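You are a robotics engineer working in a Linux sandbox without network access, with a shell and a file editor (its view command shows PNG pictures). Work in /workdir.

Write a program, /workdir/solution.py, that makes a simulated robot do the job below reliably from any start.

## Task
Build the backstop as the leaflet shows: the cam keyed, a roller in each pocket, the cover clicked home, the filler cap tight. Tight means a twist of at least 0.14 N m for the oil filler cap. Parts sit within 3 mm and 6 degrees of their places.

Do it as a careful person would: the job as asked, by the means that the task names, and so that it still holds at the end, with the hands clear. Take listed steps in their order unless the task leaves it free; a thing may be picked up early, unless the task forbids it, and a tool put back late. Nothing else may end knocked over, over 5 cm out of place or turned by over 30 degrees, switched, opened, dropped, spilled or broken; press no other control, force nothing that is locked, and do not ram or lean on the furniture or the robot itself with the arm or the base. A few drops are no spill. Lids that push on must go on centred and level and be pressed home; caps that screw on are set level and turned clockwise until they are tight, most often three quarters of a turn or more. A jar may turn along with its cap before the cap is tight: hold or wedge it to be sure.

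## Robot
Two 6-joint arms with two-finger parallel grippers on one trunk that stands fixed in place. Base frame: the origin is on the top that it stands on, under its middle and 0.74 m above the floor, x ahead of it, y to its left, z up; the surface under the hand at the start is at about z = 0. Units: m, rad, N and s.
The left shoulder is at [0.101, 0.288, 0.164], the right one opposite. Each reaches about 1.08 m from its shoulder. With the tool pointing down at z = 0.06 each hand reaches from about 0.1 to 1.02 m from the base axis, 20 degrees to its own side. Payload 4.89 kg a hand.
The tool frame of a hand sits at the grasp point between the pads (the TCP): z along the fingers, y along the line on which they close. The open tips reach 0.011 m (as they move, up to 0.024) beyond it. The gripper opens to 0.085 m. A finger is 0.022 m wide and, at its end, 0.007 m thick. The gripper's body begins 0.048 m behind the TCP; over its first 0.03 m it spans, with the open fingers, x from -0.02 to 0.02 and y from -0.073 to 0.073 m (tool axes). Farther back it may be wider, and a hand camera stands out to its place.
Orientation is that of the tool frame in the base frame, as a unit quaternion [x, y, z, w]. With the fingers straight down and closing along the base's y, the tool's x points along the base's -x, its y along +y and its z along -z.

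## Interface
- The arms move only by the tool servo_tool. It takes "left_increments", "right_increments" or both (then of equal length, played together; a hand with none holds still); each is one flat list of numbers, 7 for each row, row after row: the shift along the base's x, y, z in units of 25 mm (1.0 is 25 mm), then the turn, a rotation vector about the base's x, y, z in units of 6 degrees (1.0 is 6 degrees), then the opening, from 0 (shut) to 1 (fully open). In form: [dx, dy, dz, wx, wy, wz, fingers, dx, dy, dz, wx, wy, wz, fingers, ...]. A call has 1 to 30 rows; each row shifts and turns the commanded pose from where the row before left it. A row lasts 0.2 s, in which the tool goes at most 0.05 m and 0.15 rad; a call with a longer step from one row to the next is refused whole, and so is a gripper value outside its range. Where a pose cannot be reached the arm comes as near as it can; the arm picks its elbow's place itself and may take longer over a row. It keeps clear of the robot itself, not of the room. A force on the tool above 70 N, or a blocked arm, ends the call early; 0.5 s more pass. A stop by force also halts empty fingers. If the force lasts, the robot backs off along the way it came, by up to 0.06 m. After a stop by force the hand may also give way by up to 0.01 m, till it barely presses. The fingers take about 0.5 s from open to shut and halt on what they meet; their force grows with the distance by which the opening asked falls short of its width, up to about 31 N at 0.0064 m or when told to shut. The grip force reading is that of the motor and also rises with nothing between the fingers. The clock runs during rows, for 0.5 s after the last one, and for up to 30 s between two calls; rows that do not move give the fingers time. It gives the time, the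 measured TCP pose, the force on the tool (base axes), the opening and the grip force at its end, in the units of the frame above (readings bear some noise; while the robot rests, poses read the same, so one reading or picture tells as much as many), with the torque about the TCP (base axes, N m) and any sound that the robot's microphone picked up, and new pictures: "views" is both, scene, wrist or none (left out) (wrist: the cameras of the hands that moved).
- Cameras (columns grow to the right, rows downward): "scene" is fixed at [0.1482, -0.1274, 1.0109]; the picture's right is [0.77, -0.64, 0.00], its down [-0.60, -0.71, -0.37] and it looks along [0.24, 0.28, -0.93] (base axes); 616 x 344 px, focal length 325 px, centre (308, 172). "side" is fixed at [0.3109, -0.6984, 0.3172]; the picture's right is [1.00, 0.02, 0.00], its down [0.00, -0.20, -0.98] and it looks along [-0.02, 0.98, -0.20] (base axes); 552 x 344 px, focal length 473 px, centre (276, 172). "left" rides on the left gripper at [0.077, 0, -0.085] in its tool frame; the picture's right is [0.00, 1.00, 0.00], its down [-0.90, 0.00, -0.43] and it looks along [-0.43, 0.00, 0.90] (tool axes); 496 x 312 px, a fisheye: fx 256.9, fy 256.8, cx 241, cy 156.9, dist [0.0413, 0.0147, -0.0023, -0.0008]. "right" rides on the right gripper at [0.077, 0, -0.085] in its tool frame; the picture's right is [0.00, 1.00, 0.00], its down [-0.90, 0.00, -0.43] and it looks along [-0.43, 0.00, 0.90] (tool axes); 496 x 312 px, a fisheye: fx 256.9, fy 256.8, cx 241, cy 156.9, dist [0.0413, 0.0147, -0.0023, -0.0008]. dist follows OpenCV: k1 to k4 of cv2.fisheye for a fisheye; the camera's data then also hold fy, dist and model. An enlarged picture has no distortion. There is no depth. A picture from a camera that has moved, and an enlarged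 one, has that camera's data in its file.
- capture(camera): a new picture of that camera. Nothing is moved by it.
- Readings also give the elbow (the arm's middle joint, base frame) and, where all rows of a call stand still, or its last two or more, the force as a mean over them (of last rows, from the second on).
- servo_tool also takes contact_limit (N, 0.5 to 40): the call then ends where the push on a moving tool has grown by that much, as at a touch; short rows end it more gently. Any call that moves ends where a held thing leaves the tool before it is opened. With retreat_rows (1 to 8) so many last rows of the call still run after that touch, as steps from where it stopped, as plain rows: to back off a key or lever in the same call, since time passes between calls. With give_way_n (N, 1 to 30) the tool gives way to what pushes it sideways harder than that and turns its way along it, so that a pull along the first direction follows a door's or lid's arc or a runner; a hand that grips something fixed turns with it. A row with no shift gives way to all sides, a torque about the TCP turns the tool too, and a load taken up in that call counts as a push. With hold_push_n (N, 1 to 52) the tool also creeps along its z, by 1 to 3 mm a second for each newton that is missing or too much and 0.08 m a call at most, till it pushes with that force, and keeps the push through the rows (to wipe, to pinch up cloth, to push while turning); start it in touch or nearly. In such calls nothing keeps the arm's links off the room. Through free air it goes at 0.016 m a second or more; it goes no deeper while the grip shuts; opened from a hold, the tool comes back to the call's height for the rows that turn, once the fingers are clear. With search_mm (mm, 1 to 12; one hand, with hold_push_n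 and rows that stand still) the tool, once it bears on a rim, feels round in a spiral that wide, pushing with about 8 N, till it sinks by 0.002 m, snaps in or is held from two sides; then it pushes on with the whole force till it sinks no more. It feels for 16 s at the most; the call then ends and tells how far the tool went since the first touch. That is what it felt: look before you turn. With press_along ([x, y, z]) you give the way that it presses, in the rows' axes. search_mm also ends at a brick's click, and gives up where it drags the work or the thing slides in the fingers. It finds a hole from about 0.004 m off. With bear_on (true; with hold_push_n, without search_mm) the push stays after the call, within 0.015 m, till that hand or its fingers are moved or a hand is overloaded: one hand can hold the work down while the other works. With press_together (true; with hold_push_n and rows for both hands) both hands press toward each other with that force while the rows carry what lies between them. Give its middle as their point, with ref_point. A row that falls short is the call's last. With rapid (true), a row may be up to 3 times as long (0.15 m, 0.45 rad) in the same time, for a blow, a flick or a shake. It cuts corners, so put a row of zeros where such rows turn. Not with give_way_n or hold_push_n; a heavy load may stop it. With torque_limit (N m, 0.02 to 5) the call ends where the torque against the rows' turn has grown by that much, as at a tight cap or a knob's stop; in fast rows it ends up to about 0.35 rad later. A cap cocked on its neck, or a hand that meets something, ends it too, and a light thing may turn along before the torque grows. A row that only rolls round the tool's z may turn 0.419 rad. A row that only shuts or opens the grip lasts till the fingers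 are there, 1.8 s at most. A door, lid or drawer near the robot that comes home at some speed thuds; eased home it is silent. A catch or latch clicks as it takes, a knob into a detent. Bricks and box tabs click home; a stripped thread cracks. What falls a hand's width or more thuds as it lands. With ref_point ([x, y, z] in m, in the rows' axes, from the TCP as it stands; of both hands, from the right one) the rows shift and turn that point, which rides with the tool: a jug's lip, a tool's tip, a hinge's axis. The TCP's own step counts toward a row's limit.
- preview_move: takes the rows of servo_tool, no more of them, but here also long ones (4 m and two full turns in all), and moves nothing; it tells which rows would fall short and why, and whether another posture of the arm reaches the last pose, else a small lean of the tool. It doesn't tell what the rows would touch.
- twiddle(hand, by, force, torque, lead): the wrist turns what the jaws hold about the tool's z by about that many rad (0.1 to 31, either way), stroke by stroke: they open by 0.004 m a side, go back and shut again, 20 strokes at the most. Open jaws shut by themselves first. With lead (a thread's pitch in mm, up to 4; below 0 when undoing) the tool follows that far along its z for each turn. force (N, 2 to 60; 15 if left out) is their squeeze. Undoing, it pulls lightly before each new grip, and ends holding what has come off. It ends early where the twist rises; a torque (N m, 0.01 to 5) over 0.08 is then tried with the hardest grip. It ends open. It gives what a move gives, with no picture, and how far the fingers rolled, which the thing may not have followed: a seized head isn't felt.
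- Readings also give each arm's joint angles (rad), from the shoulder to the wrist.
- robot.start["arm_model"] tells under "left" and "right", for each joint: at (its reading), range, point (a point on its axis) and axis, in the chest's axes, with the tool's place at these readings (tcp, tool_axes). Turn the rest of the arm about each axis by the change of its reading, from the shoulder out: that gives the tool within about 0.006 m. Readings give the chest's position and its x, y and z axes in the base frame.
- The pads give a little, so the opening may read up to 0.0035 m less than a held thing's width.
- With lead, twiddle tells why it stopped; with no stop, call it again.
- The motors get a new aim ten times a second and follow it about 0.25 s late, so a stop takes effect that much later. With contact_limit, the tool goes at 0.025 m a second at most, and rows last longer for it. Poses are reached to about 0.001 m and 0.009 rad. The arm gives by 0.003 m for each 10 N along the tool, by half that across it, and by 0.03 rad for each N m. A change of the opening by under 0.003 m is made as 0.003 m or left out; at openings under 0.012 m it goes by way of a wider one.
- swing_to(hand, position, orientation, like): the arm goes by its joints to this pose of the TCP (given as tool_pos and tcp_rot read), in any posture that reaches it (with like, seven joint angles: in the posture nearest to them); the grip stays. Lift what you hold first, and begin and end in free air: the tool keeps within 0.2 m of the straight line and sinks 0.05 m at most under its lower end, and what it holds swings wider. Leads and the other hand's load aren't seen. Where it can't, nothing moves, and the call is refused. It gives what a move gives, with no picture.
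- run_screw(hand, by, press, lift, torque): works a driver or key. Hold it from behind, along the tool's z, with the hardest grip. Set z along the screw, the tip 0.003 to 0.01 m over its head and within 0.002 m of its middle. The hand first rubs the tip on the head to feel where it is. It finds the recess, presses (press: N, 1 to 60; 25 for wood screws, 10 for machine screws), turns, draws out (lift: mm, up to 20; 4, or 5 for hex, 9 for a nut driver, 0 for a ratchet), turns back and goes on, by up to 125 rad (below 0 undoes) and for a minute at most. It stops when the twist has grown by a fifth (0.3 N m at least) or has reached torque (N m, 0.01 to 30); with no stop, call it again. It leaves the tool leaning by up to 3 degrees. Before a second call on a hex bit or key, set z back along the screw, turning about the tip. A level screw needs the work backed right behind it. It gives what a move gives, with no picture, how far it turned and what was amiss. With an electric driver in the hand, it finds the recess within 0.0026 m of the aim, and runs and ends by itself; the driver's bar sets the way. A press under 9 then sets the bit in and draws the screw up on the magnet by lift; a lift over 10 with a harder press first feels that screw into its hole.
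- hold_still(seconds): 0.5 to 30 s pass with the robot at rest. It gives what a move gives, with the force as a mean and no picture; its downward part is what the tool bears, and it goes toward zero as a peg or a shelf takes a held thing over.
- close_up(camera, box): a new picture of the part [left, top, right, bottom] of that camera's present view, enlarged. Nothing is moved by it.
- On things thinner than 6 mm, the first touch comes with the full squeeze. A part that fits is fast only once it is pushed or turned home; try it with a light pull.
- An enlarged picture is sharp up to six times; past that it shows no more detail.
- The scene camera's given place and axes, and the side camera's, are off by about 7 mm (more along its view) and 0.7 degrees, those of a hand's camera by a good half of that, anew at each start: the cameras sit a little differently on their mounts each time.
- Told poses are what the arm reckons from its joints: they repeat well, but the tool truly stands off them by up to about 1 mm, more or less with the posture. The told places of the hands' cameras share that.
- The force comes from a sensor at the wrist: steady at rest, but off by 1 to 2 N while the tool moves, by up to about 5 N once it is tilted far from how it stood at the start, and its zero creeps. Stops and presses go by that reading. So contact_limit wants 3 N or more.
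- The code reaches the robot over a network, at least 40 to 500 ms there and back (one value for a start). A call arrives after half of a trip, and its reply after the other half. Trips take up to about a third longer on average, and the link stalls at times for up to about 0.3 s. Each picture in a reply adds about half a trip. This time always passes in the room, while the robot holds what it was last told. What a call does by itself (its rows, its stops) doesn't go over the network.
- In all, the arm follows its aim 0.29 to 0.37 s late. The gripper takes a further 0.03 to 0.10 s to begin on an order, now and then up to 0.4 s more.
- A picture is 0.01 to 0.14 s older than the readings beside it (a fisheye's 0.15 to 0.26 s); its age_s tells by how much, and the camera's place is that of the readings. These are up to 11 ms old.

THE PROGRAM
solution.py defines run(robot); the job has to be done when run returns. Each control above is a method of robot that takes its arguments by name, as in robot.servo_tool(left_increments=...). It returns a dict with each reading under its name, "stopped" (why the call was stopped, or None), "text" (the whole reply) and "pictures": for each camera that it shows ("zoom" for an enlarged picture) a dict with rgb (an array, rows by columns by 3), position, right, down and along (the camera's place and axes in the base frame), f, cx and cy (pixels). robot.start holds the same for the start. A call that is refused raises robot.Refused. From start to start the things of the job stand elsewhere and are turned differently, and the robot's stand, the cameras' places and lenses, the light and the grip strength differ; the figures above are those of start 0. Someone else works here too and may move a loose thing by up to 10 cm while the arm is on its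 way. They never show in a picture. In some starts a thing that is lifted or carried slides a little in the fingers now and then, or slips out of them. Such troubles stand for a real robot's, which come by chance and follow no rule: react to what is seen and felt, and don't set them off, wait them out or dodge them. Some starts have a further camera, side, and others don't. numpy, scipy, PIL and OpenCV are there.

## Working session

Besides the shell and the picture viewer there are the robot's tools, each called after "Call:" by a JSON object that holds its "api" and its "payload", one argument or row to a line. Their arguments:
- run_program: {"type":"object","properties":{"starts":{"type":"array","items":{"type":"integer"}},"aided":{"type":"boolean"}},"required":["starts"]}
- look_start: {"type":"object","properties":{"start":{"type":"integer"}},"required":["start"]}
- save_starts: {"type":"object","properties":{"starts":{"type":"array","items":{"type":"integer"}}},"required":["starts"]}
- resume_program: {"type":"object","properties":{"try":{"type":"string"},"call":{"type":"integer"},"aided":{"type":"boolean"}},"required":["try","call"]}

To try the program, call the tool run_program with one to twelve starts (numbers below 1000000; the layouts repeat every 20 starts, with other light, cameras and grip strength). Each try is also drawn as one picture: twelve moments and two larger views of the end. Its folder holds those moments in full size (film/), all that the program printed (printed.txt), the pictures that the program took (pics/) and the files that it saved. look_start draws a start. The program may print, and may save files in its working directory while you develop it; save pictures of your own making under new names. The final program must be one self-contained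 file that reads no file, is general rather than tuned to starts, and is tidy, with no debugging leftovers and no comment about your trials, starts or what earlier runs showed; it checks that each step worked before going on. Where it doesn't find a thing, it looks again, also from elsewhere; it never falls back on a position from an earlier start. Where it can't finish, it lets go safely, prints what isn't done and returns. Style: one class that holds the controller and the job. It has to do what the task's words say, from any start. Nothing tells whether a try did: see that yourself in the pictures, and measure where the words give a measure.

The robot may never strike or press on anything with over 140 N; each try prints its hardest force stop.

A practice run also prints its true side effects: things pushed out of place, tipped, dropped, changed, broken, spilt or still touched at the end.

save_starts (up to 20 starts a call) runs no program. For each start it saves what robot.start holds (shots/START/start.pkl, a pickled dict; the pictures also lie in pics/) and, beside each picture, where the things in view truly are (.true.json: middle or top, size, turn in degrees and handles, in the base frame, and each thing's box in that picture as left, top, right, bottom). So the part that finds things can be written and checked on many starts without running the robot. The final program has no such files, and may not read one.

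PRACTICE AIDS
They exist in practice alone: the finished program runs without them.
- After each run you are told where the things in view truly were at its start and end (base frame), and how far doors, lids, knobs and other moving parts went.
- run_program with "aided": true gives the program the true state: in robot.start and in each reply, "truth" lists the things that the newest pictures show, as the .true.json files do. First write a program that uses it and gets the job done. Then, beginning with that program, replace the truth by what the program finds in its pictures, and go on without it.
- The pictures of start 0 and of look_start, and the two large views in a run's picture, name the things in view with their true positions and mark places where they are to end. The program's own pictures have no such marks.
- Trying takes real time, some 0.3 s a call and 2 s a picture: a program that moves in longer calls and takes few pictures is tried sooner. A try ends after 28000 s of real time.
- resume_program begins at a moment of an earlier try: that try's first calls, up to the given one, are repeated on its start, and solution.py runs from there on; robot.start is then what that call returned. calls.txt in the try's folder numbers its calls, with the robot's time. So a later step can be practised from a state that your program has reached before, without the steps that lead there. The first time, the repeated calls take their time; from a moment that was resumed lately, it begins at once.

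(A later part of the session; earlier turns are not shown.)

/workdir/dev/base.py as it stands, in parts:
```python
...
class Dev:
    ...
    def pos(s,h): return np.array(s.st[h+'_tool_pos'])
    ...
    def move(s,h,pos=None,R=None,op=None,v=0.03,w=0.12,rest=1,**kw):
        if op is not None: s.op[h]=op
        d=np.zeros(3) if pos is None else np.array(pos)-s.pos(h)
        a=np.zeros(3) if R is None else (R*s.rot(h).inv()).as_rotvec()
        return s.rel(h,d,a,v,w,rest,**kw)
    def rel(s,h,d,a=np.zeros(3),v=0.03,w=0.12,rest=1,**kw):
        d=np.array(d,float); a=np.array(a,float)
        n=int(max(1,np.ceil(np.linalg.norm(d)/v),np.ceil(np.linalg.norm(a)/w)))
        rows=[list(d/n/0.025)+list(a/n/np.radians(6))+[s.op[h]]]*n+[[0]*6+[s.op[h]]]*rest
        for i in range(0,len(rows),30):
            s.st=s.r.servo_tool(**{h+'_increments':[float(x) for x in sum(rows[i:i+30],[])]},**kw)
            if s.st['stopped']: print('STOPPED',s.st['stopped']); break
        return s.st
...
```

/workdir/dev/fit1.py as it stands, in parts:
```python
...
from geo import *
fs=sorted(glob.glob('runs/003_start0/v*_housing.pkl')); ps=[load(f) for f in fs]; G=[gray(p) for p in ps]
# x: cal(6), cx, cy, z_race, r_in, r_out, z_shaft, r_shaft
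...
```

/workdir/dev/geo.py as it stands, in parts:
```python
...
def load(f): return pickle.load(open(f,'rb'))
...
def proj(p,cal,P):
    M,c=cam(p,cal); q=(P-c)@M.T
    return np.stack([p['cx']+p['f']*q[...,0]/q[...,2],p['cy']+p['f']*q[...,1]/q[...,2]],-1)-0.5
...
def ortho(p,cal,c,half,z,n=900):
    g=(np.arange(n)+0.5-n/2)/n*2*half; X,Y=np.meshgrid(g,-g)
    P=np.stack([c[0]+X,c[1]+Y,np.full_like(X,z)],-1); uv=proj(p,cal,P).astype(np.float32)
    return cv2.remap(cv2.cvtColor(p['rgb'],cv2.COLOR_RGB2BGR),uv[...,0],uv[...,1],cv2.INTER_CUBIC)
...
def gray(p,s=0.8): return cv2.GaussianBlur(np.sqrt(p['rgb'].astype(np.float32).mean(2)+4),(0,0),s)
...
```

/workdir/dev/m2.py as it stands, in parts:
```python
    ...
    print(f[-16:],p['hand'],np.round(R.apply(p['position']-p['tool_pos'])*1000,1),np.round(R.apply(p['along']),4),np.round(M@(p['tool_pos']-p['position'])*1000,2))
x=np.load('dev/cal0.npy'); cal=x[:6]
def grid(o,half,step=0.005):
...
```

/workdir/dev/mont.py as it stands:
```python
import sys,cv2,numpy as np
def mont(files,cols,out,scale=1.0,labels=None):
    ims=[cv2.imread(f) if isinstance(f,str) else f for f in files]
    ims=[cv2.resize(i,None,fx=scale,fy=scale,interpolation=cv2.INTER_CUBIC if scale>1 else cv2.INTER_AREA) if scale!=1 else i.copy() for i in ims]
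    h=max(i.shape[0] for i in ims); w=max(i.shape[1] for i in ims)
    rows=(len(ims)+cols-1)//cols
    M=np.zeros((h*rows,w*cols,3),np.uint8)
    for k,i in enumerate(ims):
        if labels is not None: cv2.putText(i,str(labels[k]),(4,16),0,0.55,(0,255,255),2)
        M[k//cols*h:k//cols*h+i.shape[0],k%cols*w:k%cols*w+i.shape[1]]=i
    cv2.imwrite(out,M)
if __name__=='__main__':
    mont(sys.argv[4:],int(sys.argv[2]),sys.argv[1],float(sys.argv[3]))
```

View /workdir/dev/a.png

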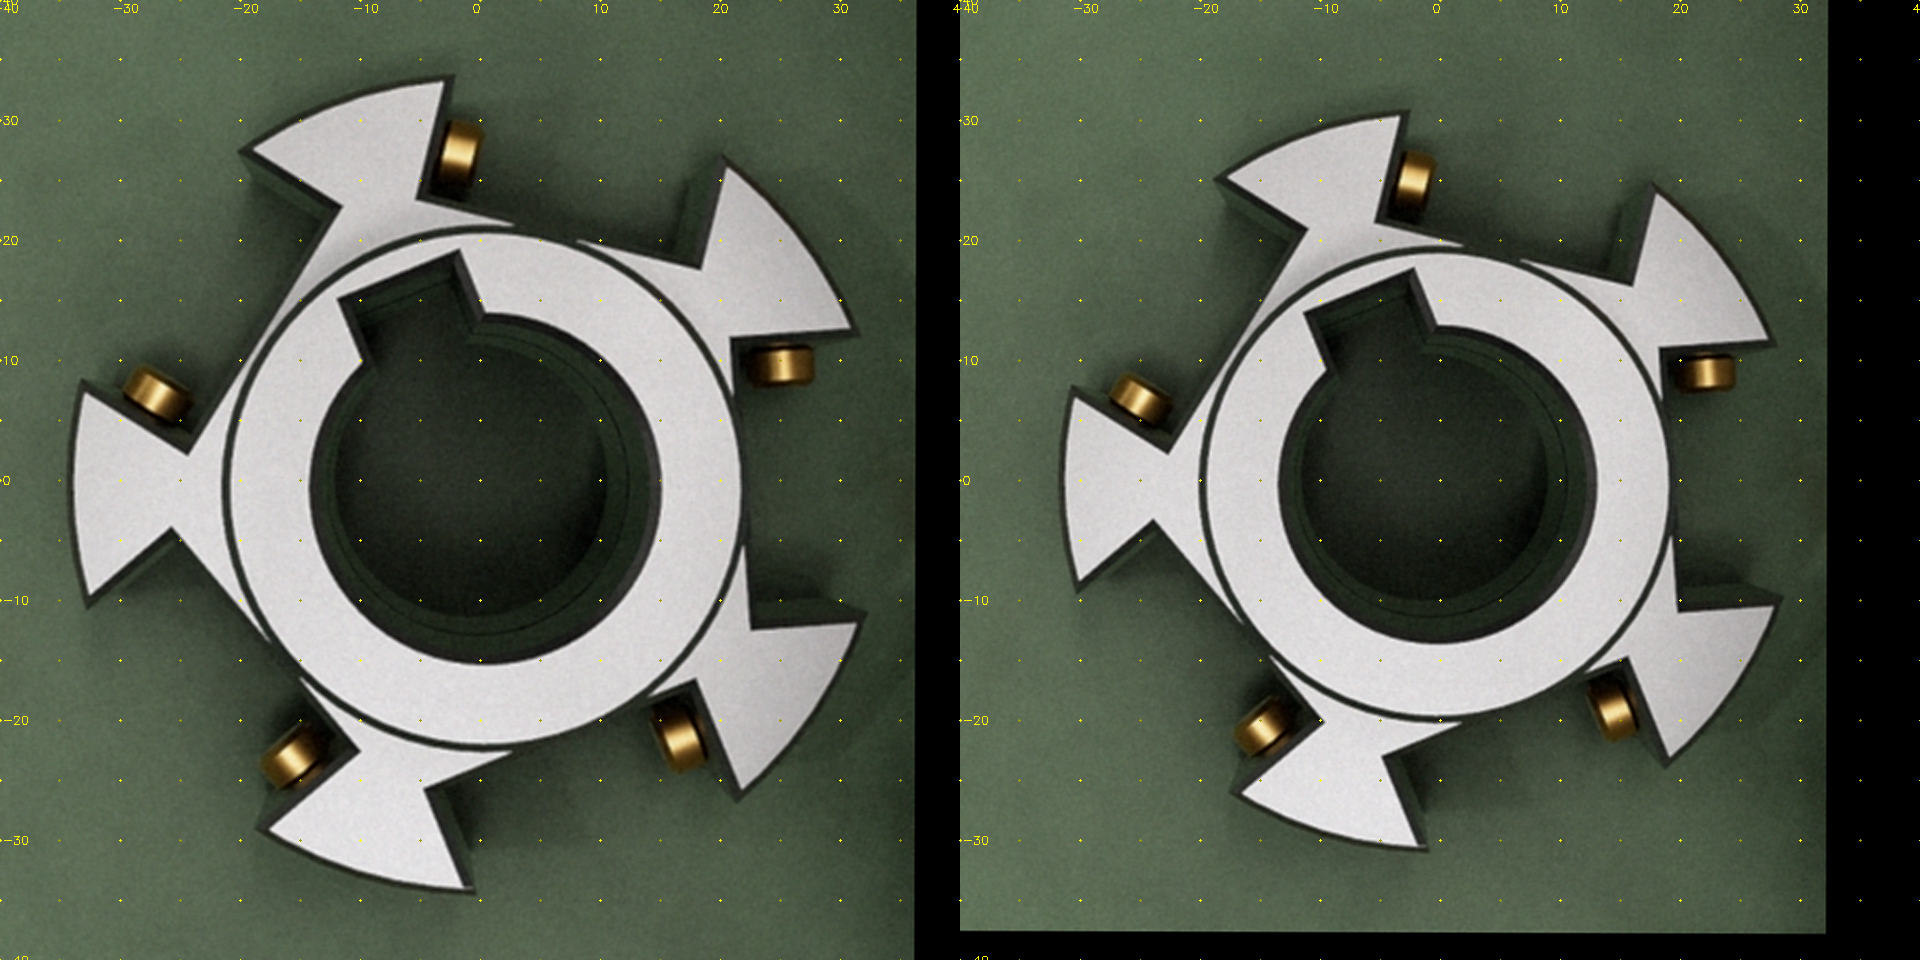

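View /workdir/runs/003_start0/film.png

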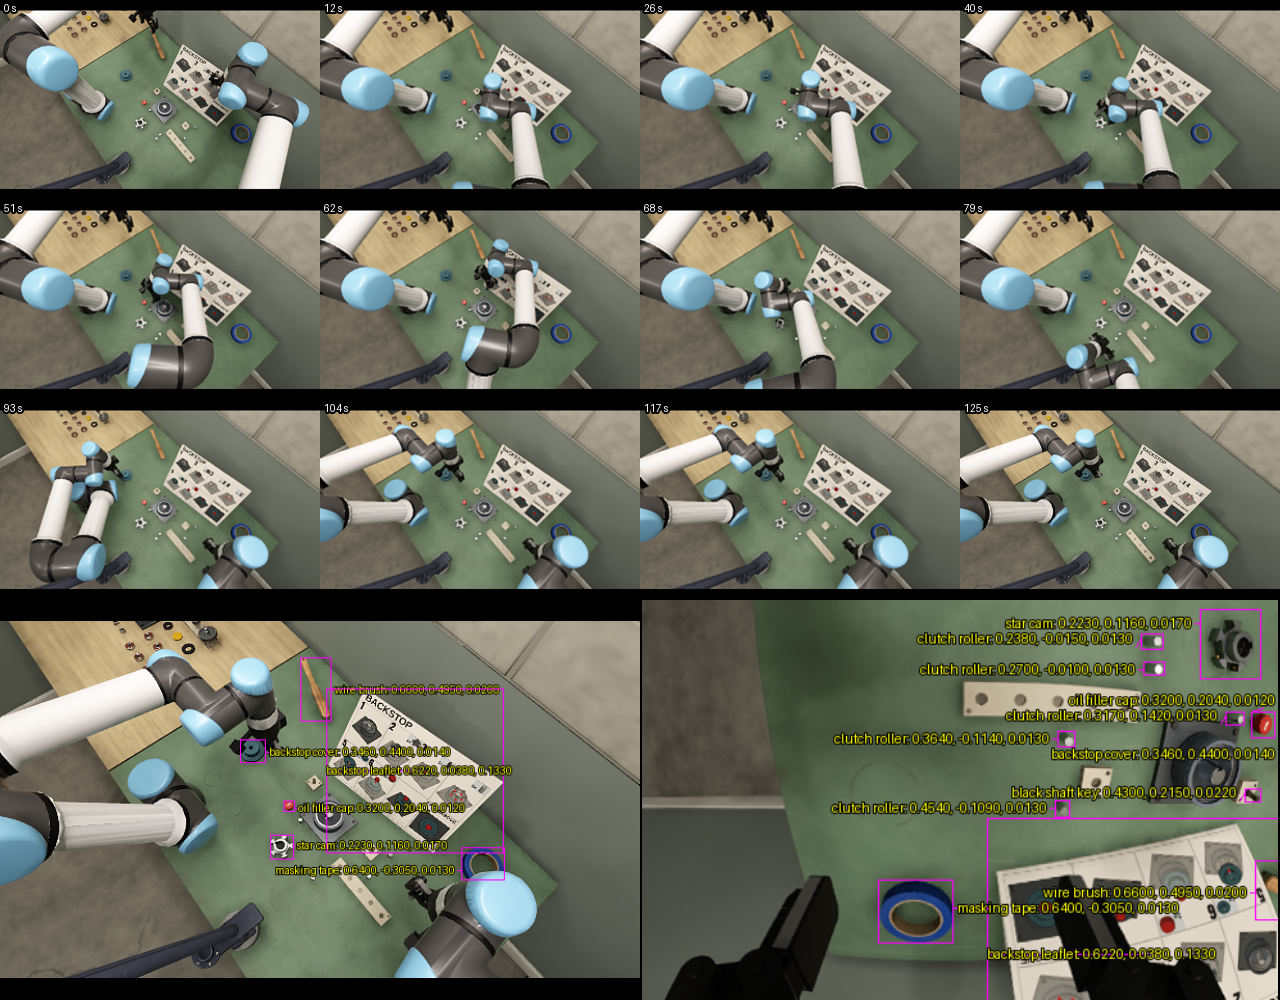

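```bash
cd /workdir; cat > dev/m3.py <<'E'
import sys; sys.path.insert(0,'dev')
from geo import *
from mont import mont
x=np.load('dev/cal0.npy'); cal=x[:6]; c=x[6:8]
R='runs/003_start0/'
def polar(p,cal,c,z,r0,r1,a0=0,a1=2*np.pi,n=180):
    rs=np.arange(r0,r1,0.00005); a=np.linspace(a0,a1,n); 
    P=np.stack([c[0]+rs[None]*np.cos(a)[:,None],c[1]+rs[None]*np.sin(a)[:,None],np.full((n,len(rs)),z)],-1); uv=proj(p,cal,P)
    g=gray(p,0.5); v=map_coordinates(g,[uv[...,1],uv[...,0]],order=1,cval=np.nan); return rs,v
# Hough over (r,z): mean radial gradient across views
def hough(ps,cal,c,rr,zz,name):
    H=[]
    for z in zz:
        acc=0
        for p in ps:
            rs,v=polar(p,cal,c,z,*rr,n=90); d=np.abs(v[:,4:]-v[:,:-4]); acc=acc+np.nanmean(np.minimum(d,0.8),0)
        H.append(acc)
    H=np.array(H); rs=rs[2:-2]
    from scipy.ndimage import maximum_filter
    pk=np.argwhere((H==maximum_filter(H,(9,11))))
    pk=sorted(pk,key=lambda k:-H[k[0],k[1]])[:14]
    print(name,[(round(rs[j]*1000,2),round(zz[i]*1000,2),round(float(H[i,j]),2)) for i,j in pk])
    return cv2.resize((H/H.max()*255).astype(np.uint8)[::-1],(900,600))
import warnings; warnings.simplefilter('ignore')
np.set_printoptions(legacy='1.25')
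ps=[load(f) for f in sorted(glob.glob(R+'v*_housing.pkl'))]
a=hough(ps,cal,c,(0.009,0.052),np.arange(0.008,0.062,0.00025),'housing')
cv2.imwrite('dev/a.png',a)
def grid(o,half,step=0.002):
    n=o.shape[0]
    for k in np.arange(-int(half/step),int(half/step)+1):
        u=int(round(n/2+k*step/half*n/2-0.5)); col=(0,255,255) if k%2==0 else (0,160,160)
        for j in np.arange(-int(half/step),int(half/step)+1):
            v=int(round(n/2+j*step/half*n/2-0.5)); cv2.circle(o,(u,v),1,(0,0,255),-1)
        if k%2==0: cv2.putText(o,str(int(round(k*step*1000))),(u-8,12),0,0.4,col,1); cv2.putText(o,str(int(round(-k*step*1000))),(2,u+4),0,0.4,col,1)
    return o
mont([grid(ortho(load(R+'v001_shaft.pkl'),cal,c,0.016,0.0555,640),0.016),grid(ortho(load(R+'v006_shaft.pkl'),cal,c,0.016,0.0555,640),0.016),grid(ortho(load(R+'v000_housing.pkl'),cal,c,0.08,0.012,640),0.08,0.01),cv2.cvtColor(cv2.resize(a,(640,640)),cv2.COLOR_GRAY2BGR)],2,'dev/a.png')
E
python3 dev/m3.py
```

```text
housing [(42.15, 49.5, 6.09), (40.2, 44.0, 5.98), (35.9, 44.0, 5.71), (11.35, 55.5, 5.35), (12.35, 54.25, 4.36), (43.25, 50.5, 4.02), (36.35, 41.0, 3.94), (48.1, 49.5, 3.9), (35.05, 43.0, 3.67), (42.25, 44.75, 3.62), (41.8, 47.0, 3.37), (11.75, 53.0, 3.33), (42.8, 42.25, 3.27), (43.9, 39.0, 3.18)]
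```

View /workdir/dev/a.png

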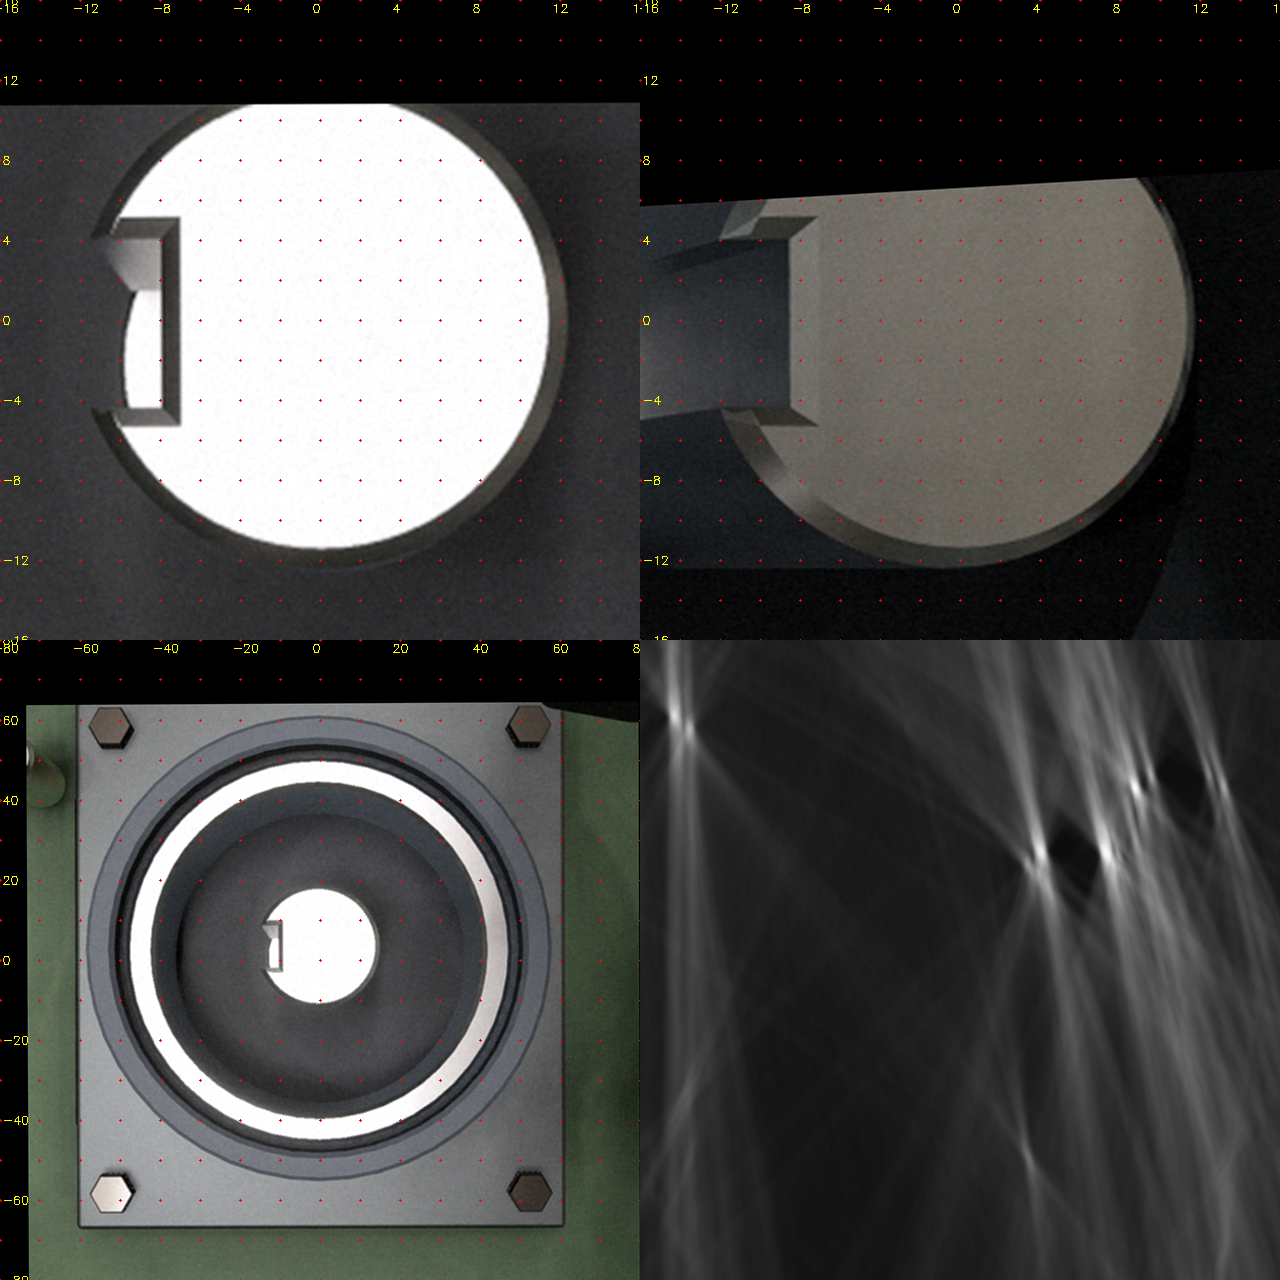

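```bash
cd /workdir; cat > dev/e3.py <<'E'
def run(robot):
    d=Dev(robot); h='right'
    d.move('left',[0.45,0.5,0.33])
    c=d.pos(h).copy(); log=[]
    def step(s,tag,a=(0,0,0),**kw):
        nonlocal c
        d.rel(h,s,a,**kw); c=c+np.array(s)
        log.append((tag,c.copy(),d.pos(h),d.st[h+'_tcp_rot'],d.st[h+'_joint angles'],d.st[h+'_ft_force']))
        print(tag,np.round(c*1000,2),np.round((d.pos(h)-c)*1000,2),d.st[h+'_tcp_rot'],d.st[h+'_joint angles'])
    step(np.array([0.39,0.095,0.15])-c,'go'); step([0,0,0],'rest')
    for ax in range(3):
        for sg in (1,-1):
            for k in range(12): step(np.eye(3)[ax]*sg*0.00025,f'small{ax}')
    rng=np.random.default_rng(0); c0=c.copy()
    for k in range(12):
        step(rng.normal(size=3)*0.004,'away'); step(c0-c,'back')
    for k in range(4):
        step([0,0,0.02],'up'); step([0,0,-0.02],'down')
    for k in range(10): step([0,0,-0.002],'down2')
    for k in range(10): step([0,0,0],'yaw',a=[0,0,0.002])
    step([0,0,0],'rest',rest=8)
    pickle.dump(log,open('log.pkl','wb'))
E
cat dev/base.py dev/e3.py > solution.py
```

```text
(no output)
```

Call:
{"api": "run_program", "payload": {
  "starts": [0]
}}

```text
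start 0: the program ran to its end; ended at 143 s after 128 calls; force stops 0; side effects: none; picture: runs/004_start0/film.png
truly, at the start (base frame, m): star cam middle [0.223, 0.116, 0.017], turned -158.0 degrees; black shaft key middle [0.43, 0.215, 0.022], turned -90.0 degrees; clutch roller middle [0.317, 0.142, 0.013], turned -21.0 degrees; clutch roller middle [0.364, -0.114, 0.013], turned -168.0 degrees; clutch roller middle [0.454, -0.109, 0.013], turned 81.0 degrees; clutch roller middle [0.238, -0.015, 0.013], turned -175.0 degrees; clutch roller middle [0.27, -0.01, 0.013], turned 18.0 degrees; backstop cover middle [0.346, 0.44, 0.014], turned -85.0 degrees; oil filler cap middle [0.32, 0.204, 0.012], turned 171.0 degrees; backstop leaflet middle [0.622, 0.038, 0.133], turned -80.0 degrees; wire brush middle [0.66, 0.495, 0.02], turned -110.0 degrees; masking tape middle [0.64, -0.305, 0.013], turned -90.0 degrees
truly, at the end (base frame, m): star cam middle [0.223, 0.116, 0.017], turned -158.0 degrees; black shaft key middle [0.43, 0.215, 0.022], turned -90.0 degrees; clutch roller middle [0.317, 0.142, 0.013], turned -21.0 degrees; clutch roller middle [0.364, -0.114, 0.013], turned -168.0 degrees; clutch roller middle [0.454, -0.109, 0.013], turned 81.0 degrees; clutch roller middle [0.238, -0.015, 0.013], turned -175.0 degrees; clutch roller middle [0.27, -0.01, 0.013], turned 18.0 degrees; backstop cover middle [0.346, 0.44, 0.014], turned -85.0 degrees; oil filler cap middle [0.32, 0.204, 0.012], turned 171.0 degrees; backstop leaflet middle [0.622, 0.038, 0.133], turned -80.0 degrees; wire brush middle [0.66, 0.495, 0.02], turned -110.0 degrees
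0.0, 1.681, 2.026, 1.571, 0.78]
up [390.  95. 170.] [-0.4 -0.6 -0.4] [0.0, 1.0, 0.0, 0.0] [0.78, 0.326, 0.0, 1.651, 1.977, 1.571, 0.78]
down [390.  95. 150.] [ 0.1 -0.5 -0.5] [0.0, 1.0, 0.0, 0.0] [0.78, 0.346, 0.0, 1.679, 2.026, 1.571, 0.78]
down2 [390.  95. 148.] [-0.2 -0.5 -0.6] [0.0, 1.0, 0.0, 0.0] [0.78, 0.347, 0.0, 1.682, 2.03, 1.571, 0.78]
down2 [390.  95. 146.] [-0.4 -0.7 -0.6] [0.0, 1.0, 0.0, 0.0] [0.78, 0.351, 0.0, 1.686, 2.035, 1.571, 0.78]
down2 [390.  95. 144.] [-0.2 -0.6 -0.6] [0.0, 1.0, 0.0, 0.0] [0.78, 0.353, 0.0, 1.688, 2.04, 1.571, 0.78]
down2 [390.  95. 142.] [-0.2 -0.5 -0.6] [0.0, 1.0, 0.0, 0.0] [0.78, 0.354, 0.0, 1.691, 2.046, 1.571, 0.78]
down2 [390.  95. 140.] [-0.1 -0.4 -0.9] [0.0, 1.0, 0.0, 0.0] [0.78, 0.356, 0.0, 1.693, 2.051, 1.571, 0.78]
down2 [390.  95. 138.] [-0.1 -0.5 -0.8] [0.0, 1.0, 0.0, 0.0] [0.78, 0.36, 0.0, 1.696, 2.056, 1.571, 0.78]
down2 [390.  95. 136.] [ 0.  -0.5 -0.9] [0.0, 1.0, 0.0, 0.0] [0.78, 0.361, 0.0, 1.698, 2.059, 1.571, 0.78]
down2 [390.  95. 134.] [-0.1 -0.6 -0.9] [0.0, 1.0, 0.0, 0.0] [0.78, 0.363, 0.0, 1.702, 2.065, 1.571, 0.78]
down2 [390.  95. 132.] [-0.2 -0.6 -0.8] [0.0, 1.0, 0.0, 0.0] [0.78, 0.367, 0.0, 1.703, 2.07, 1.571, 0.78]
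down2 [390.  95. 130.] [-0.2 -0.5 -1.2] [0.0, 1.0, 0.0, 0.0] [0.78, 0.368, 0.0, 1.707, 2.075, 1.571, 0.78]
yaw [390.  95. 130.] [-0.2 -0.5 -1. ] [0.0, 1.0, 0.0, 0.0] [0.78, 0.368, 0.0, 1.707, 2.075, 1.571, 0.78]
yaw [390.  95. 130.] [-0.2 -0.5 -1.1] [0.0, 1.0, 0.0, 0.0] [0.78, 0.368, 0.0, 1.707, 2.075, 1.571, 0.78]
yaw [390.  95. 130.] [-0.2 -0.5 -1.1] [-0.004, 1.0, 0.0, 0.0] [0.78, 0.368, 0.0, 1.707, 2.075, 1.571, 0.771]
yaw [390.  95. 130.] [-0.2 -0.5 -1.1] [-0.004, 1.0, 0.0, 0.0] [0.78, 0.368, 0.0, 1.707, 2.075, 1.571, 0.771]
yaw [390.  95. 130.] [-0.2 -0.5 -1.1] [-0.004, 1.0, 0.0, 0.0] [0.78, 0.368, 0.0, 1.707, 2.075, 1.571, 0.771]
yaw [390.  95. 130.] [-0.2 -0.5 -1.1] [-0.004, 1.0, 0.0, 0.0] [0.78, 0.368, 0.0, 1.707, 2.075, 1.571, 0.771]
yaw [390.  95. 130.] [-0.2 -0.5 -1.1] [-0.004, 1.0, 0.0, 0.0] [0.78, 0.368, 0.0, 1.707, 2.075, 1.571, 0.771]
yaw [390.  95. 130.] [-0.2 -0.5 -1.1] [-0.009, 1.0, 0.0, 0.0] [0.78, 0.368, 0.0, 1.707, 2.075, 1.571, 0.763]
yaw [390.  95. 130.] [-0.2 -0.5 -1.1] [-0.009, 1.0, 0.0, 0.0] [0.78, 0.368, 0.0, 1.707, 2.075, 1.571, 0.763]
yaw [390.  95. 130.] [-0.2 -0.5 -1.1] [-0.009, 1.0, 0.0, 0.0] [0.78, 0.368, 0.0, 1.707, 2.075, 1.571, 0.763]
rest [390.  95. 130.] [-0.2 -0.5 -1.1] [-0.009, 1.0, 0.0, 0.0] [0.78, 0.368, 0.0, 1.707, 2.075, 1.571, 0.763]
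```

```bash
cd /workdir; cat runs/004_start0/printed.txt
```

```text
go [390.  95. 150.] [-0.1 -0.3 -0.2] [0.0, 1.0, 0.0, 0.0] [0.78, 0.346, 0.0, 1.679, 2.025, 1.571, 0.78]
rest [390.  95. 150.] [ 0.1 -0.4  0. ] [0.0, 1.0, 0.0, 0.0] [0.78, 0.346, 0.0, 1.679, 2.025, 1.571, 0.778]
small0 [390.25  95.   150.  ] [-0.15 -0.4   0.  ] [0.0, 1.0, 0.0, 0.0] [0.78, 0.346, 0.0, 1.679, 2.025, 1.571, 0.778]
small0 [390.5  95.  150. ] [-0.4 -0.4  0. ] [0.0, 1.0, 0.0, 0.0] [0.78, 0.346, 0.0, 1.679, 2.025, 1.571, 0.778]
small0 [390.75  95.   150.  ] [-0.65 -0.4   0.  ] [0.0, 1.0, 0.0, 0.0] [0.78, 0.346, 0.0, 1.679, 2.025, 1.571, 0.778]
small0 [391.  95. 150.] [-0.2 -1.4 -0.1] [0.0, 1.0, 0.0, 0.0] [0.778, 0.346, 0.0, 1.679, 2.025, 1.571, 0.777]
small0 [391.25  95.   150.  ] [-0.55 -1.3   0.  ] [0.0, 1.0, 0.0, 0.0] [0.778, 0.346, 0.0, 1.679, 2.025, 1.571, 0.778]
small0 [391.5  95.  150. ] [ 0.  -0.5 -0.2] [0.0, 1.0, 0.0, 0.0] [0.778, 0.347, 0.0, 1.676, 2.025, 1.571, 0.778]
small0 [391.75  95.   150.  ] [-0.25 -0.5  -0.2 ] [0.0, 1.0, 0.0, 0.0] [0.778, 0.347, 0.0, 1.677, 2.025, 1.571, 0.778]
small0 [392.  95. 150.] [-0.5 -0.5 -0.2] [0.0, 1.0, 0.0, 0.0] [0.778, 0.347, 0.0, 1.677, 2.025, 1.571, 0.778]
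small0 [392.25  95.   150.  ] [-0.75 -0.5  -0.2 ] [0.0, 1.0, 0.0, 0.0] [0.778, 0.347, 0.0, 1.677, 2.025, 1.571, 0.778]
small0 [392.5  95.  150. ] [-1.  -0.5 -0.2] [0.0, 1.0, 0.0, 0.0] [0.778, 0.347, 0.0, 1.677, 2.025, 1.571, 0.778]
small0 [392.75  95.   150.  ] [-0.55 -1.   -0.1 ] [0.0, 1.0, 0.0, 0.0] [0.777, 0.347, 0.0, 1.677, 2.025, 1.571, 0.777]
small0 [393.  95. 150.] [-0.8 -1.  -0.1] [0.0, 1.0, 0.0, 0.0] [0.777, 0.347, 0.0, 1.677, 2.025, 1.571, 0.777]
small0 [392.75  95.   150.  ] [-0.55 -1.   -0.1 ] [0.0, 1.0, 0.0, 0.0] [0.777, 0.347, 0.0, 1.677, 2.025, 1.571, 0.777]
small0 [392.5  95.  150. ] [-0.3 -1.  -0.1] [0.0, 1.0, 0.0, 0.0] [0.777, 0.347, 0.0, 1.677, 2.025, 1.571, 0.777]
small0 [392.25  95.   150.  ] [-0.05 -1.   -0.1 ] [0.0, 1.0, 0.0, 0.0] [0.777, 0.347, 0.0, 1.677, 2.025, 1.571, 0.777]
small0 [392.  95. 150.] [-0.6 -0.4 -0.3] [0.0, 1.0, 0.0, 0.0] [0.778, 0.347, 0.0, 1.677, 2.025, 1.571, 0.778]
small0 [391.75  95.   150.  ] [-0.35 -0.4  -0.2 ] [0.0, 1.0, 0.0, 0.0] [0.778, 0.347, 0.0, 1.677, 2.025, 1.571, 0.778]
small0 [391.5  95.  150. ] [-0.1 -0.4 -0.2] [0.0, 1.0, 0.0, 0.0] [0.778, 0.347, 0.0, 1.677, 2.025, 1.571, 0.778]
small0 [391.25  95.   150.  ] [ 0.15 -0.4  -0.2 ] [0.0, 1.0, 0.0, 0.0] [0.778, 0.347, 0.0, 1.677, 2.025, 1.571, 0.778]
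small0 [391.  95. 150.] [-0.1 -1.3 -0.2] [0.0, 1.0, 0.0, 0.0] [0.778, 0.346, 0.0, 1.679, 2.025, 1.571, 0.777]
small0 [390.75  95.   150.  ] [ 0.15 -1.3  -0.3 ] [0.0, 1.0, 0.0, 0.0] [0.778, 0.346, 0.0, 1.679, 2.025, 1.571, 0.777]
small0 [390.5  95.  150. ] [-0.6 -0.7 -0.1] [0.0, 1.0, 0.0, 0.0] [0.78, 0.346, 0.0, 1.679, 2.025, 1.571, 0.778]
small0 [390.25  95.   150.  ] [-0.35 -0.7  -0.1 ] [0.0, 1.0, 0.0, 0.0] [0.78, 0.346, 0.0, 1.679, 2.025, 1.571, 0.778]
small0 [390.  95. 150.] [-0.1 -0.7 -0.1] [0.0, 1.0, 0.0, 0.0] [0.78, 0.346, 0.0, 1.679, 2.025, 1.571, 0.778]
small1 [390.    95.25 150.  ] [-0.1  -0.95 -0.1 ] [0.0, 1.0, 0.0, 0.0] [0.78, 0.346, 0.0, 1.679, 2.025, 1.571, 0.778]
small1 [390.   95.5 150. ] [-0.1 -1.2 -0.1] [0.0, 1.0, 0.0, 0.0] [0.78, 0.346, 0.0, 1.679, 2.025, 1.571, 0.778]
small1 [390.    95.75 150.  ] [-0.1  -1.45 -0.1 ] [0.0, 1.0, 0.0, 0.0] [0.78, 0.346, 0.0, 1.679, 2.025, 1.571, 0.778]
small1 [390.  96. 150.] [-0.1 -1.7 -0.1] [0.0, 1.0, 0.0, 0.0] [0.78, 0.346, 0.0, 1.679, 2.025, 1.571, 0.778]
small1 [390.    96.25 150.  ] [ 0.2  -0.55 -0.3 ] [0.0, 1.0, 0.0, 0.0] [0.782, 0.349, 0.0, 1.676, 2.025, 1.571, 0.782]
small1 [390.   96.5 150. ] [ 0.2 -0.9 -0.3] [0.0, 1.0, 0.0, 0.0] [0.782, 0.349, 0.0, 1.676, 2.025, 1.571, 0.78]
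small1 [390.    96.75 150.  ] [ 0.2  -1.15 -0.3 ] [0.0, 1.0, 0.0, 0.0] [0.782, 0.349, 0.0, 1.676, 2.025, 1.571, 0.78]
small1 [390.  97. 150.] [ 0.2 -1.4 -0.3] [0.0, 1.0, 0.0, 0.0] [0.782, 0.349, 0.0, 1.676, 2.025, 1.571, 0.78]
small1 [390.    97.25 150.  ] [ 0.2  -1.65 -0.3 ] [0.0, 1.0, 0.0, 0.0] [0.782, 0.349, 0.0, 1.676, 2.025, 1.571, 0.78]
small1 [390.   97.5 150. ] [ 0.2 -1.9 -0.3] [0.0, 1.0, 0.0, 0.0] [0.782, 0.349, 0.0, 1.676, 2.025, 1.571, 0.78]
small1 [390.    97.75 150.  ] [ 0.2  -2.15 -0.3 ] [0.0, 1.0, 0.0, 0.0] [0.782, 0.349, 0.0, 1.676, 2.025, 1.571, 0.78]
small1 [390.  98. 150.] [ 0.  -0.6 -0.3] [0.0, 1.0, 0.0, 0.0] [0.784, 0.351, 0.0, 1.672, 2.023, 1.571, 0.784]
small1 [390.    97.75 150.  ] [ 0.   -0.35 -0.4 ] [0.0, 1.0, 0.0, 0.0] [0.784, 0.351, 0.0, 1.672, 2.023, 1.571, 0.784]
small1 [390.   97.5 150. ] [ 0.1 -1.9 -0.3] [0.0, 1.0, 0.0, 0.0] [0.782, 0.349, 0.0, 1.676, 2.025, 1.571, 0.78]
small1 [390.    97.25 150.  ] [ 0.   -1.55 -0.3 ] [0.0, 1.0, 0.0, 0.0] [0.782, 0.349, 0.0, 1.676, 2.025, 1.571, 0.78]
small1 [390.  97. 150.] [ 0.  -1.3 -0.3] [0.0, 1.0, 0.0, 0.0] [0.782, 0.349, 0.0, 1.676, 2.025, 1.571, 0.78]
small1 [390.    96.75 150.  ] [ 0.   -1.15 -0.3 ] [0.0, 1.0, 0.0, 0.0] [0.782, 0.349, 0.0, 1.676, 2.025, 1.571, 0.78]
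small1 [390.   96.5 150. ] [ 0.  -0.8 -0.3] [0.0, 1.0, 0.0, 0.0] [0.782, 0.349, 0.0, 1.676, 2.025, 1.571, 0.78]
small1 [390.    96.25 150.  ] [ 0.   -0.55 -0.3 ] [0.0, 1.0, 0.0, 0.0] [0.782, 0.349, 0.0, 1.676, 2.025, 1.571, 0.78]
small1 [390.  96. 150.] [ 0.  -0.3 -0.3] [0.0, 1.0, 0.0, 0.0] [0.782, 0.349, 0.0, 1.676, 2.025, 1.571, 0.78]
small1 [390.    95.75 150.  ] [ 0.2  -1.35 -0.6 ] [0.0, 1.0, 0.0, 0.0] [0.778, 0.346, 0.0, 1.679, 2.026, 1.571, 0.778]
small1 [390.   95.5 150. ] [ 0.2 -1.1 -0.7] [0.0, 1.0, 0.0, 0.0] [0.78, 0.346, 0.0, 1.679, 2.026, 1.571, 0.778]
small1 [390.    95.25 150.  ] [ 0.1  -0.85 -0.6 ] [0.0, 1.0, 0.0, 0.0] [0.78, 0.346, 0.0, 1.679, 2.026, 1.571, 0.778]
small1 [390.  95. 150.] [ 0.2 -0.6 -0.6] [0.0, 1.0, 0.0, 0.0] [0.78, 0.346, 0.0, 1.679, 2.026, 1.571, 0.778]
small2 [390.    95.   150.25] [ 0.2  -0.6  -0.85] [0.0, 1.0, 0.0, 0.0] [0.78, 0.346, 0.0, 1.679, 2.026, 1.571, 0.778]
small2 [390.   95.  150.5] [ 0.1 -0.6 -1.1] [0.0, 1.0, 0.0, 0.0] [0.78, 0.346, 0.0, 1.679, 2.026, 1.571, 0.778]
small2 [390.    95.   150.75] [ 0.1  -0.6  -1.35] [0.0, 1.0, 0.0, 0.0] [0.78, 0.346, 0.0, 1.679, 2.026, 1.571, 0.778]
small2 [390.  95. 151.] [ 0.4 -0.6 -0.3] [0.0, 1.0, 0.0, 0.0] [0.78, 0.346, 0.0, 1.677, 2.023, 1.571, 0.778]
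small2 [390.    95.   151.25] [ 0.4  -0.6  -0.65] [0.0, 1.0, 0.0, 0.0] [0.78, 0.346, 0.0, 1.677, 2.023, 1.571, 0.778]
small2 [390.   95.  151.5] [ 0.4 -0.6 -0.9] [0.0, 1.0, 0.0, 0.0] [0.78, 0.346, 0.0, 1.677, 2.023, 1.571, 0.778]
small2 [390.    95.   151.75] [ 0.4  -0.6  -1.15] [0.0, 1.0, 0.0, 0.0] [0.78, 0.346, 0.0, 1.677, 2.023, 1.571, 0.778]
small2 [390.  95. 152.] [ 0.4 -0.6 -1.4] [0.0, 1.0, 0.0, 0.0] [0.78, 0.346, 0.0, 1.677, 2.023, 1.571, 0.778]
small2 [390.    95.   152.25] [ 0.2  -0.5  -0.75] [0.0, 1.0, 0.0, 0.0] [0.78, 0.344, 0.0, 1.677, 2.021, 1.571, 0.778]
small2 [390.   95.  152.5] [ 0.2 -0.5 -1. ] [0.0, 1.0, 0.0, 0.0] [0.78, 0.344, 0.0, 1.677, 2.021, 1.571, 0.778]
small2 [390.    95.   152.75] [ 0.2  -0.5  -1.25] [0.0, 1.0, 0.0, 0.0] [0.78, 0.344, 0.0, 1.677, 2.021, 1.571, 0.778]
small2 [390.  95. 153.] [ 0.2 -0.5 -1.5] [0.0, 1.0, 0.0, 0.0] [0.78, 0.344, 0.0, 1.677, 2.021, 1.571, 0.778]
small2 [390.    95.   152.75] [ 0.2  -0.5  -1.25] [0.0, 1.0, 0.0, 0.0] [0.78, 0.344, 0.0, 1.677, 2.021, 1.571, 0.778]
small2 [390.   95.  152.5] [ 0.2 -0.5 -1. ] [0.0, 1.0, 0.0, 0.0] [0.78, 0.344, 0.0, 1.677, 2.021, 1.571, 0.778]
small2 [390.    95.   152.25] [ 0.2  -0.5  -0.75] [0.0, 1.0, 0.0, 0.0] [0.78, 0.344, 0.0, 1.677, 2.021, 1.571, 0.778]
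small2 [390.  95. 152.] [ 0.2 -0.5 -0.5] [0.0, 1.0, 0.0, 0.0] [0.78, 0.344, 0.0, 1.677, 2.021, 1.571, 0.778]
small2 [390.    95.   151.75] [ 0.1  -0.3  -1.15] [0.0, 1.0, 0.0, 0.0] [0.78, 0.346, 0.0, 1.677, 2.023, 1.571, 0.778]
small2 [390.   95.  151.5] [ 0.1 -0.4 -0.8] [0.0, 1.0, 0.0, 0.0] [0.78, 0.346, 0.0, 1.677, 2.023, 1.571, 0.778]
small2 [390.    95.   151.25] [ 0.1  -0.4  -0.65] [0.0, 1.0, 0.0, 0.0] [0.78, 0.346, 0.0, 1.677, 2.023, 1.571, 0.778]
small2 [390.  95. 151.] [ 0.1 -0.4 -0.3] [0.0, 1.0, 0.0, 0.0] [0.78, 0.346, 0.0, 1.677, 2.023, 1.571, 0.778]
small2 [390.    95.   150.75] [ 0.1  -0.4  -0.15] [0.0, 1.0, 0.0, 0.0] [0.78, 0.346, 0.0, 1.677, 2.023, 1.571, 0.778]
small2 [390.   95.  150.5] [ 0.1 -0.4  0.1] [0.0, 1.0, 0.0, 0.0] [0.78, 0.346, 0.0, 1.677, 2.023, 1.571, 0.778]
small2 [390.    95.   150.25] [ 0.2  -0.7  -0.85] [0.0, 1.0, 0.0, 0.0] [0.78, 0.347, 0.0, 1.679, 2.026, 1.571, 0.778]
small2 [390.  95. 150.] [ 0.2 -0.7 -0.6] [0.0, 1.0, 0.0, 0.0] [0.78, 0.346, 0.0, 1.679, 2.026, 1.571, 0.778]
away [390.5   94.47 152.56] [ 0.6  -0.67 -0.46] [0.0, 1.0, 0.0, 0.0] [0.778, 0.344, 0.0, 1.676, 2.019, 1.571, 0.778]
back [390.  95. 150.] [ 0.1 -0.3 -0.8] [0.0, 1.0, 0.0, 0.0] [0.78, 0.347, 0.0, 1.679, 2.026, 1.571, 0.778]
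away [390.42  92.86 151.45] [ 0.38 -1.06 -0.35] [0.0, 1.0, 0.0, 0.0] [0.775, 0.34, 0.0, 1.684, 2.025, 1.571, 0.775]
back [390.  95. 150.] [-0.5 -0.8 -0.3] [0.0, 1.0, 0.0, 0.0] [0.78, 0.346, 0.0, 1.681, 2.025, 1.571, 0.78]
away [395.22  98.79 147.19] [ 0.28 -1.09 -0.59] [0.0, 1.0, 0.0, 0.0] [0.777, 0.361, 0.0, 1.665, 2.026, 1.571, 0.777]
back [390.  95. 150.] [-0.2 -0.5 -0.4] [0.0, 1.0, 0.0, 0.0] [0.78, 0.346, 0.0, 1.681, 2.026, 1.571, 0.78]
away [384.94  92.51 150.17] [-0.04 -0.81 -0.57] [0.0, 1.0, 0.0, 0.0] [0.782, 0.335, 0.0, 1.695, 2.03, 1.571, 0.782]
back [390.  95. 150.] [-0.2 -0.5 -0.5] [0.0, 1.0, 0.0, 0.0] [0.78, 0.346, 0.0, 1.679, 2.026, 1.571, 0.78]
away [380.7   94.12 145.02] [ 0.1  -0.62 -0.62] [0.0, 1.0, 0.0, 0.0] [0.789, 0.339, 0.0, 1.703, 2.044, 1.571, 0.789]
back [390.  95. 150.] [ 0.3 -0.5 -0.5] [0.0, 1.0, 0.0, 0.0] [0.778, 0.346, 0.0, 1.679, 2.025, 1.571, 0.778]
away [387.07  92.82 148.73] [ 0.23 -0.22 -0.23] [0.0, 1.0, 0.0, 0.0] [0.78, 0.34, 0.0, 1.691, 2.032, 1.571, 0.78]
back [390.  95. 150.] [ 0.1 -0.8 -0.6] [0.0, 1.0, 0.0, 0.0] [0.778, 0.346, 0.0, 1.681, 2.026, 1.571, 0.778]
away [391.65  99.17 149.49] [ 0.25 -0.87 -0.79] [0.0, 1.0, 0.0, 0.0] [0.782, 0.356, 0.0, 1.669, 2.025, 1.571, 0.782]
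back [390.  95. 150.] [ 0.2 -0.7 -0.5] [0.0, 1.0, 0.0, 0.0] [0.778, 0.346, 0.0, 1.679, 2.026, 1.571, 0.778]
away [395.47  92.34 151.41] [-0.17 -0.74 -0.91] [0.0, 1.0, 0.0, 0.0] [0.77, 0.346, 0.0, 1.677, 2.023, 1.571, 0.77]
back [390.  95. 150.] [-0.1 -0.9 -0.8] [0.0, 1.0, 0.0, 0.0] [0.78, 0.346, 0.0, 1.681, 2.026, 1.571, 0.778]
away [393.61  95.38 147.03] [-0.61 -0.78 -0.83] [0.0, 1.0, 0.0, 0.0] [0.777, 0.354, 0.0, 1.679, 2.032, 1.571, 0.775]
back [390.  95. 150.] [ 0.4 -0.7 -0.7] [0.0, 1.0, 0.0, 0.0] [0.778, 0.347, 0.0, 1.681, 2.026, 1.571, 0.778]
away [386.31  93.17 150.88] [-0.31 -0.87 -0.98] [0.0, 1.0, 0.0, 0.0] [0.782, 0.337, 0.0, 1.691, 2.028, 1.571, 0.782]
back [390.  95. 150.] [ 0.3 -0.7 -1.1] [0.0, 1.0, 0.0, 0.0] [0.778, 0.347, 0.0, 1.681, 2.026, 1.571, 0.778]
away [385.96  94.16 149.36] [ 0.04 -0.26 -0.26] [0.0, 1.0, 0.0, 0.0] [0.784, 0.34, 0.0, 1.688, 2.03, 1.571, 0.784]
back [390.  95. 150.] [-0.3 -0.2 -0.2] [0.0, 1.0, 0.0, 0.0] [0.78, 0.346, 0.0, 1.679, 2.025, 1.571, 0.78]
away [392.16  95.86 151.42] [-0.26 -0.26 -0.62] [0.0, 1.0, 0.0, 0.0] [0.778, 0.349, 0.0, 1.672, 2.021, 1.571, 0.778]
back [390.  95. 150.] [-0.4 -0.4 -0.5] [0.0, 1.0, 0.0, 0.0] [0.78, 0.346, 0.0, 1.679, 2.026, 1.571, 0.78]
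up [390.  95. 170.] [-0.3 -0.3 -0.9] [0.0, 1.0, 0.0, 0.0] [0.78, 0.326, 0.0, 1.651, 1.979, 1.571, 0.78]
down [390.  95. 150.] [ 0.   0.  -0.8] [0.0, 1.0, 0.0, 0.0] [0.78, 0.347, 0.0, 1.679, 2.026, 1.571, 0.78]
up [390.  95. 170.] [-0.4 -0.4 -0.8] [0.0, 1.0, 0.0, 0.0] [0.78, 0.326, 0.0, 1.651, 1.977, 1.571, 0.78]
down [390.  95. 150.] [-0.6 -0.9 -0.8] [0.0, 1.0, 0.0, 0.0] [0.78, 0.346, 0.0, 1.682, 2.026, 1.571, 0.78]
up [390.  95. 170.] [-0.5 -0.8  0. ] [0.0, 1.0, 0.0, 0.0] [0.78, 0.325, 0.0, 1.651, 1.977, 1.571, 0.78]
down [390.  95. 150.] [-0.3 -0.6 -0.5] [0.0, 1.0, 0.0, 0.0] [0.78, 0.346, 0.0, 1.681, 2.026, 1.571, 0.78]
up [390.  95. 170.] [-0.4 -0.6 -0.4] [0.0, 1.0, 0.0, 0.0] [0.78, 0.326, 0.0, 1.651, 1.977, 1.571, 0.78]
down [390.  95. 150.] [ 0.1 -0.5 -0.5] [0.0, 1.0, 0.0, 0.0] [0.78, 0.346, 0.0, 1.679, 2.026, 1.571, 0.78]
down2 [390.  95. 148.] [-0.2 -0.5 -0.6] [0.0, 1.0, 0.0, 0.0] [0.78, 0.347, 0.0, 1.682, 2.03, 1.571, 0.78]
down2 [390.  95. 146.] [-0.4 -0.7 -0.6] [0.0, 1.0, 0.0, 0.0] [0.78, 0.351, 0.0, 1.686, 2.035, 1.571, 0.78]
down2 [390.  95. 144.] [-0.2 -0.6 -0.6] [0.0, 1.0, 0.0, 0.0] [0.78, 0.353, 0.0, 1.688, 2.04, 1.571, 0.78]
down2 [390.  95. 142.] [-0.2 -0.5 -0.6] [0.0, 1.0, 0.0, 0.0] [0.78, 0.354, 0.0, 1.691, 2.046, 1.571, 0.78]
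down2 [390.  95. 140.] [-0.1 -0.4 -0.9] [0.0, 1.0, 0.0, 0.0] [0.78, 0.356, 0.0, 1.693, 2.051, 1.571, 0.78]
down2 [390.  95. 138.] [-0.1 -0.5 -0.8] [0.0, 1.0, 0.0, 0.0] [0.78, 0.36, 0.0, 1.696, 2.056, 1.571, 0.78]
down2 [390.  95. 136.] [ 0.  -0.5 -0.9] [0.0, 1.0, 0.0, 0.0] [0.78, 0.361, 0.0, 1.698, 2.059, 1.571, 0.78]
down2 [390.  95. 134.] [-0.1 -0.6 -0.9] [0.0, 1.0, 0.0, 0.0] [0.78, 0.363, 0.0, 1.702, 2.065, 1.571, 0.78]
down2 [390.  95. 132.] [-0.2 -0.6 -0.8] [0.0, 1.0, 0.0, 0.0] [0.78, 0.367, 0.0, 1.703, 2.07, 1.571, 0.78]
down2 [390.  95. 130.] [-0.2 -0.5 -1.2] [0.0, 1.0, 0.0, 0.0] [0.78, 0.368, 0.0, 1.707, 2.075, 1.571, 0.78]
yaw [390.  95. 130.] [-0.2 -0.5 -1. ] [0.0, 1.0, 0.0, 0.0] [0.78, 0.368, 0.0, 1.707, 2.075, 1.571, 0.78]
yaw [390.  95. 130.] [-0.2 -0.5 -1.1] [0.0, 1.0, 0.0, 0.0] [0.78, 0.368, 0.0, 1.707, 2.075, 1.571, 0.78]
yaw [390.  95. 130.] [-0.2 -0.5 -1.1] [-0.004, 1.0, 0.0, 0.0] [0.78, 0.368, 0.0, 1.707, 2.075, 1.571, 0.771]
yaw [390.  95. 130.] [-0.2 -0.5 -1.1] [-0.004, 1.0, 0.0, 0.0] [0.78, 0.368, 0.0, 1.707, 2.075, 1.571, 0.771]
yaw [390.  95. 130.] [-0.2 -0.5 -1.1] [-0.004, 1.0, 0.0, 0.0] [0.78, 0.368, 0.0, 1.707, 2.075, 1.571, 0.771]
yaw [390.  95. 130.] [-0.2 -0.5 -1.1] [-0.004, 1.0, 0.0, 0.0] [0.78, 0.368, 0.0, 1.707, 2.075, 1.571, 0.771]
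yaw [390.  95. 130.] [-0.2 -0.5 -1.1] [-0.004, 1.0, 0.0, 0.0] [0.78, 0.368, 0.0, 1.707, 2.075, 1.571, 0.771]
yaw [390.  95. 130.] [-0.2 -0.5 -1.1] [-0.009, 1.0, 0.0, 0.0] [0.78, 0.368, 0.0, 1.707, 2.075, 1.571, 0.763]
yaw [390.  95. 130.] [-0.2 -0.5 -1.1] [-0.009, 1.0, 0.0, 0.0] [0.78, 0.368, 0.0, 1.707, 2.075, 1.571, 0.763]
yaw [390.  95. 130.] [-0.2 -0.5 -1.1] [-0.009, 1.0, 0.0, 0.0] [0.78, 0.368, 0.0, 1.707, 2.075, 1.571, 0.763]
rest [390.  95. 130.] [-0.2 -0.5 -1.1] [-0.009, 1.0, 0.0, 0.0] [0.78, 0.368, 0.0, 1.707, 2.075, 1.571, 0.763]
```

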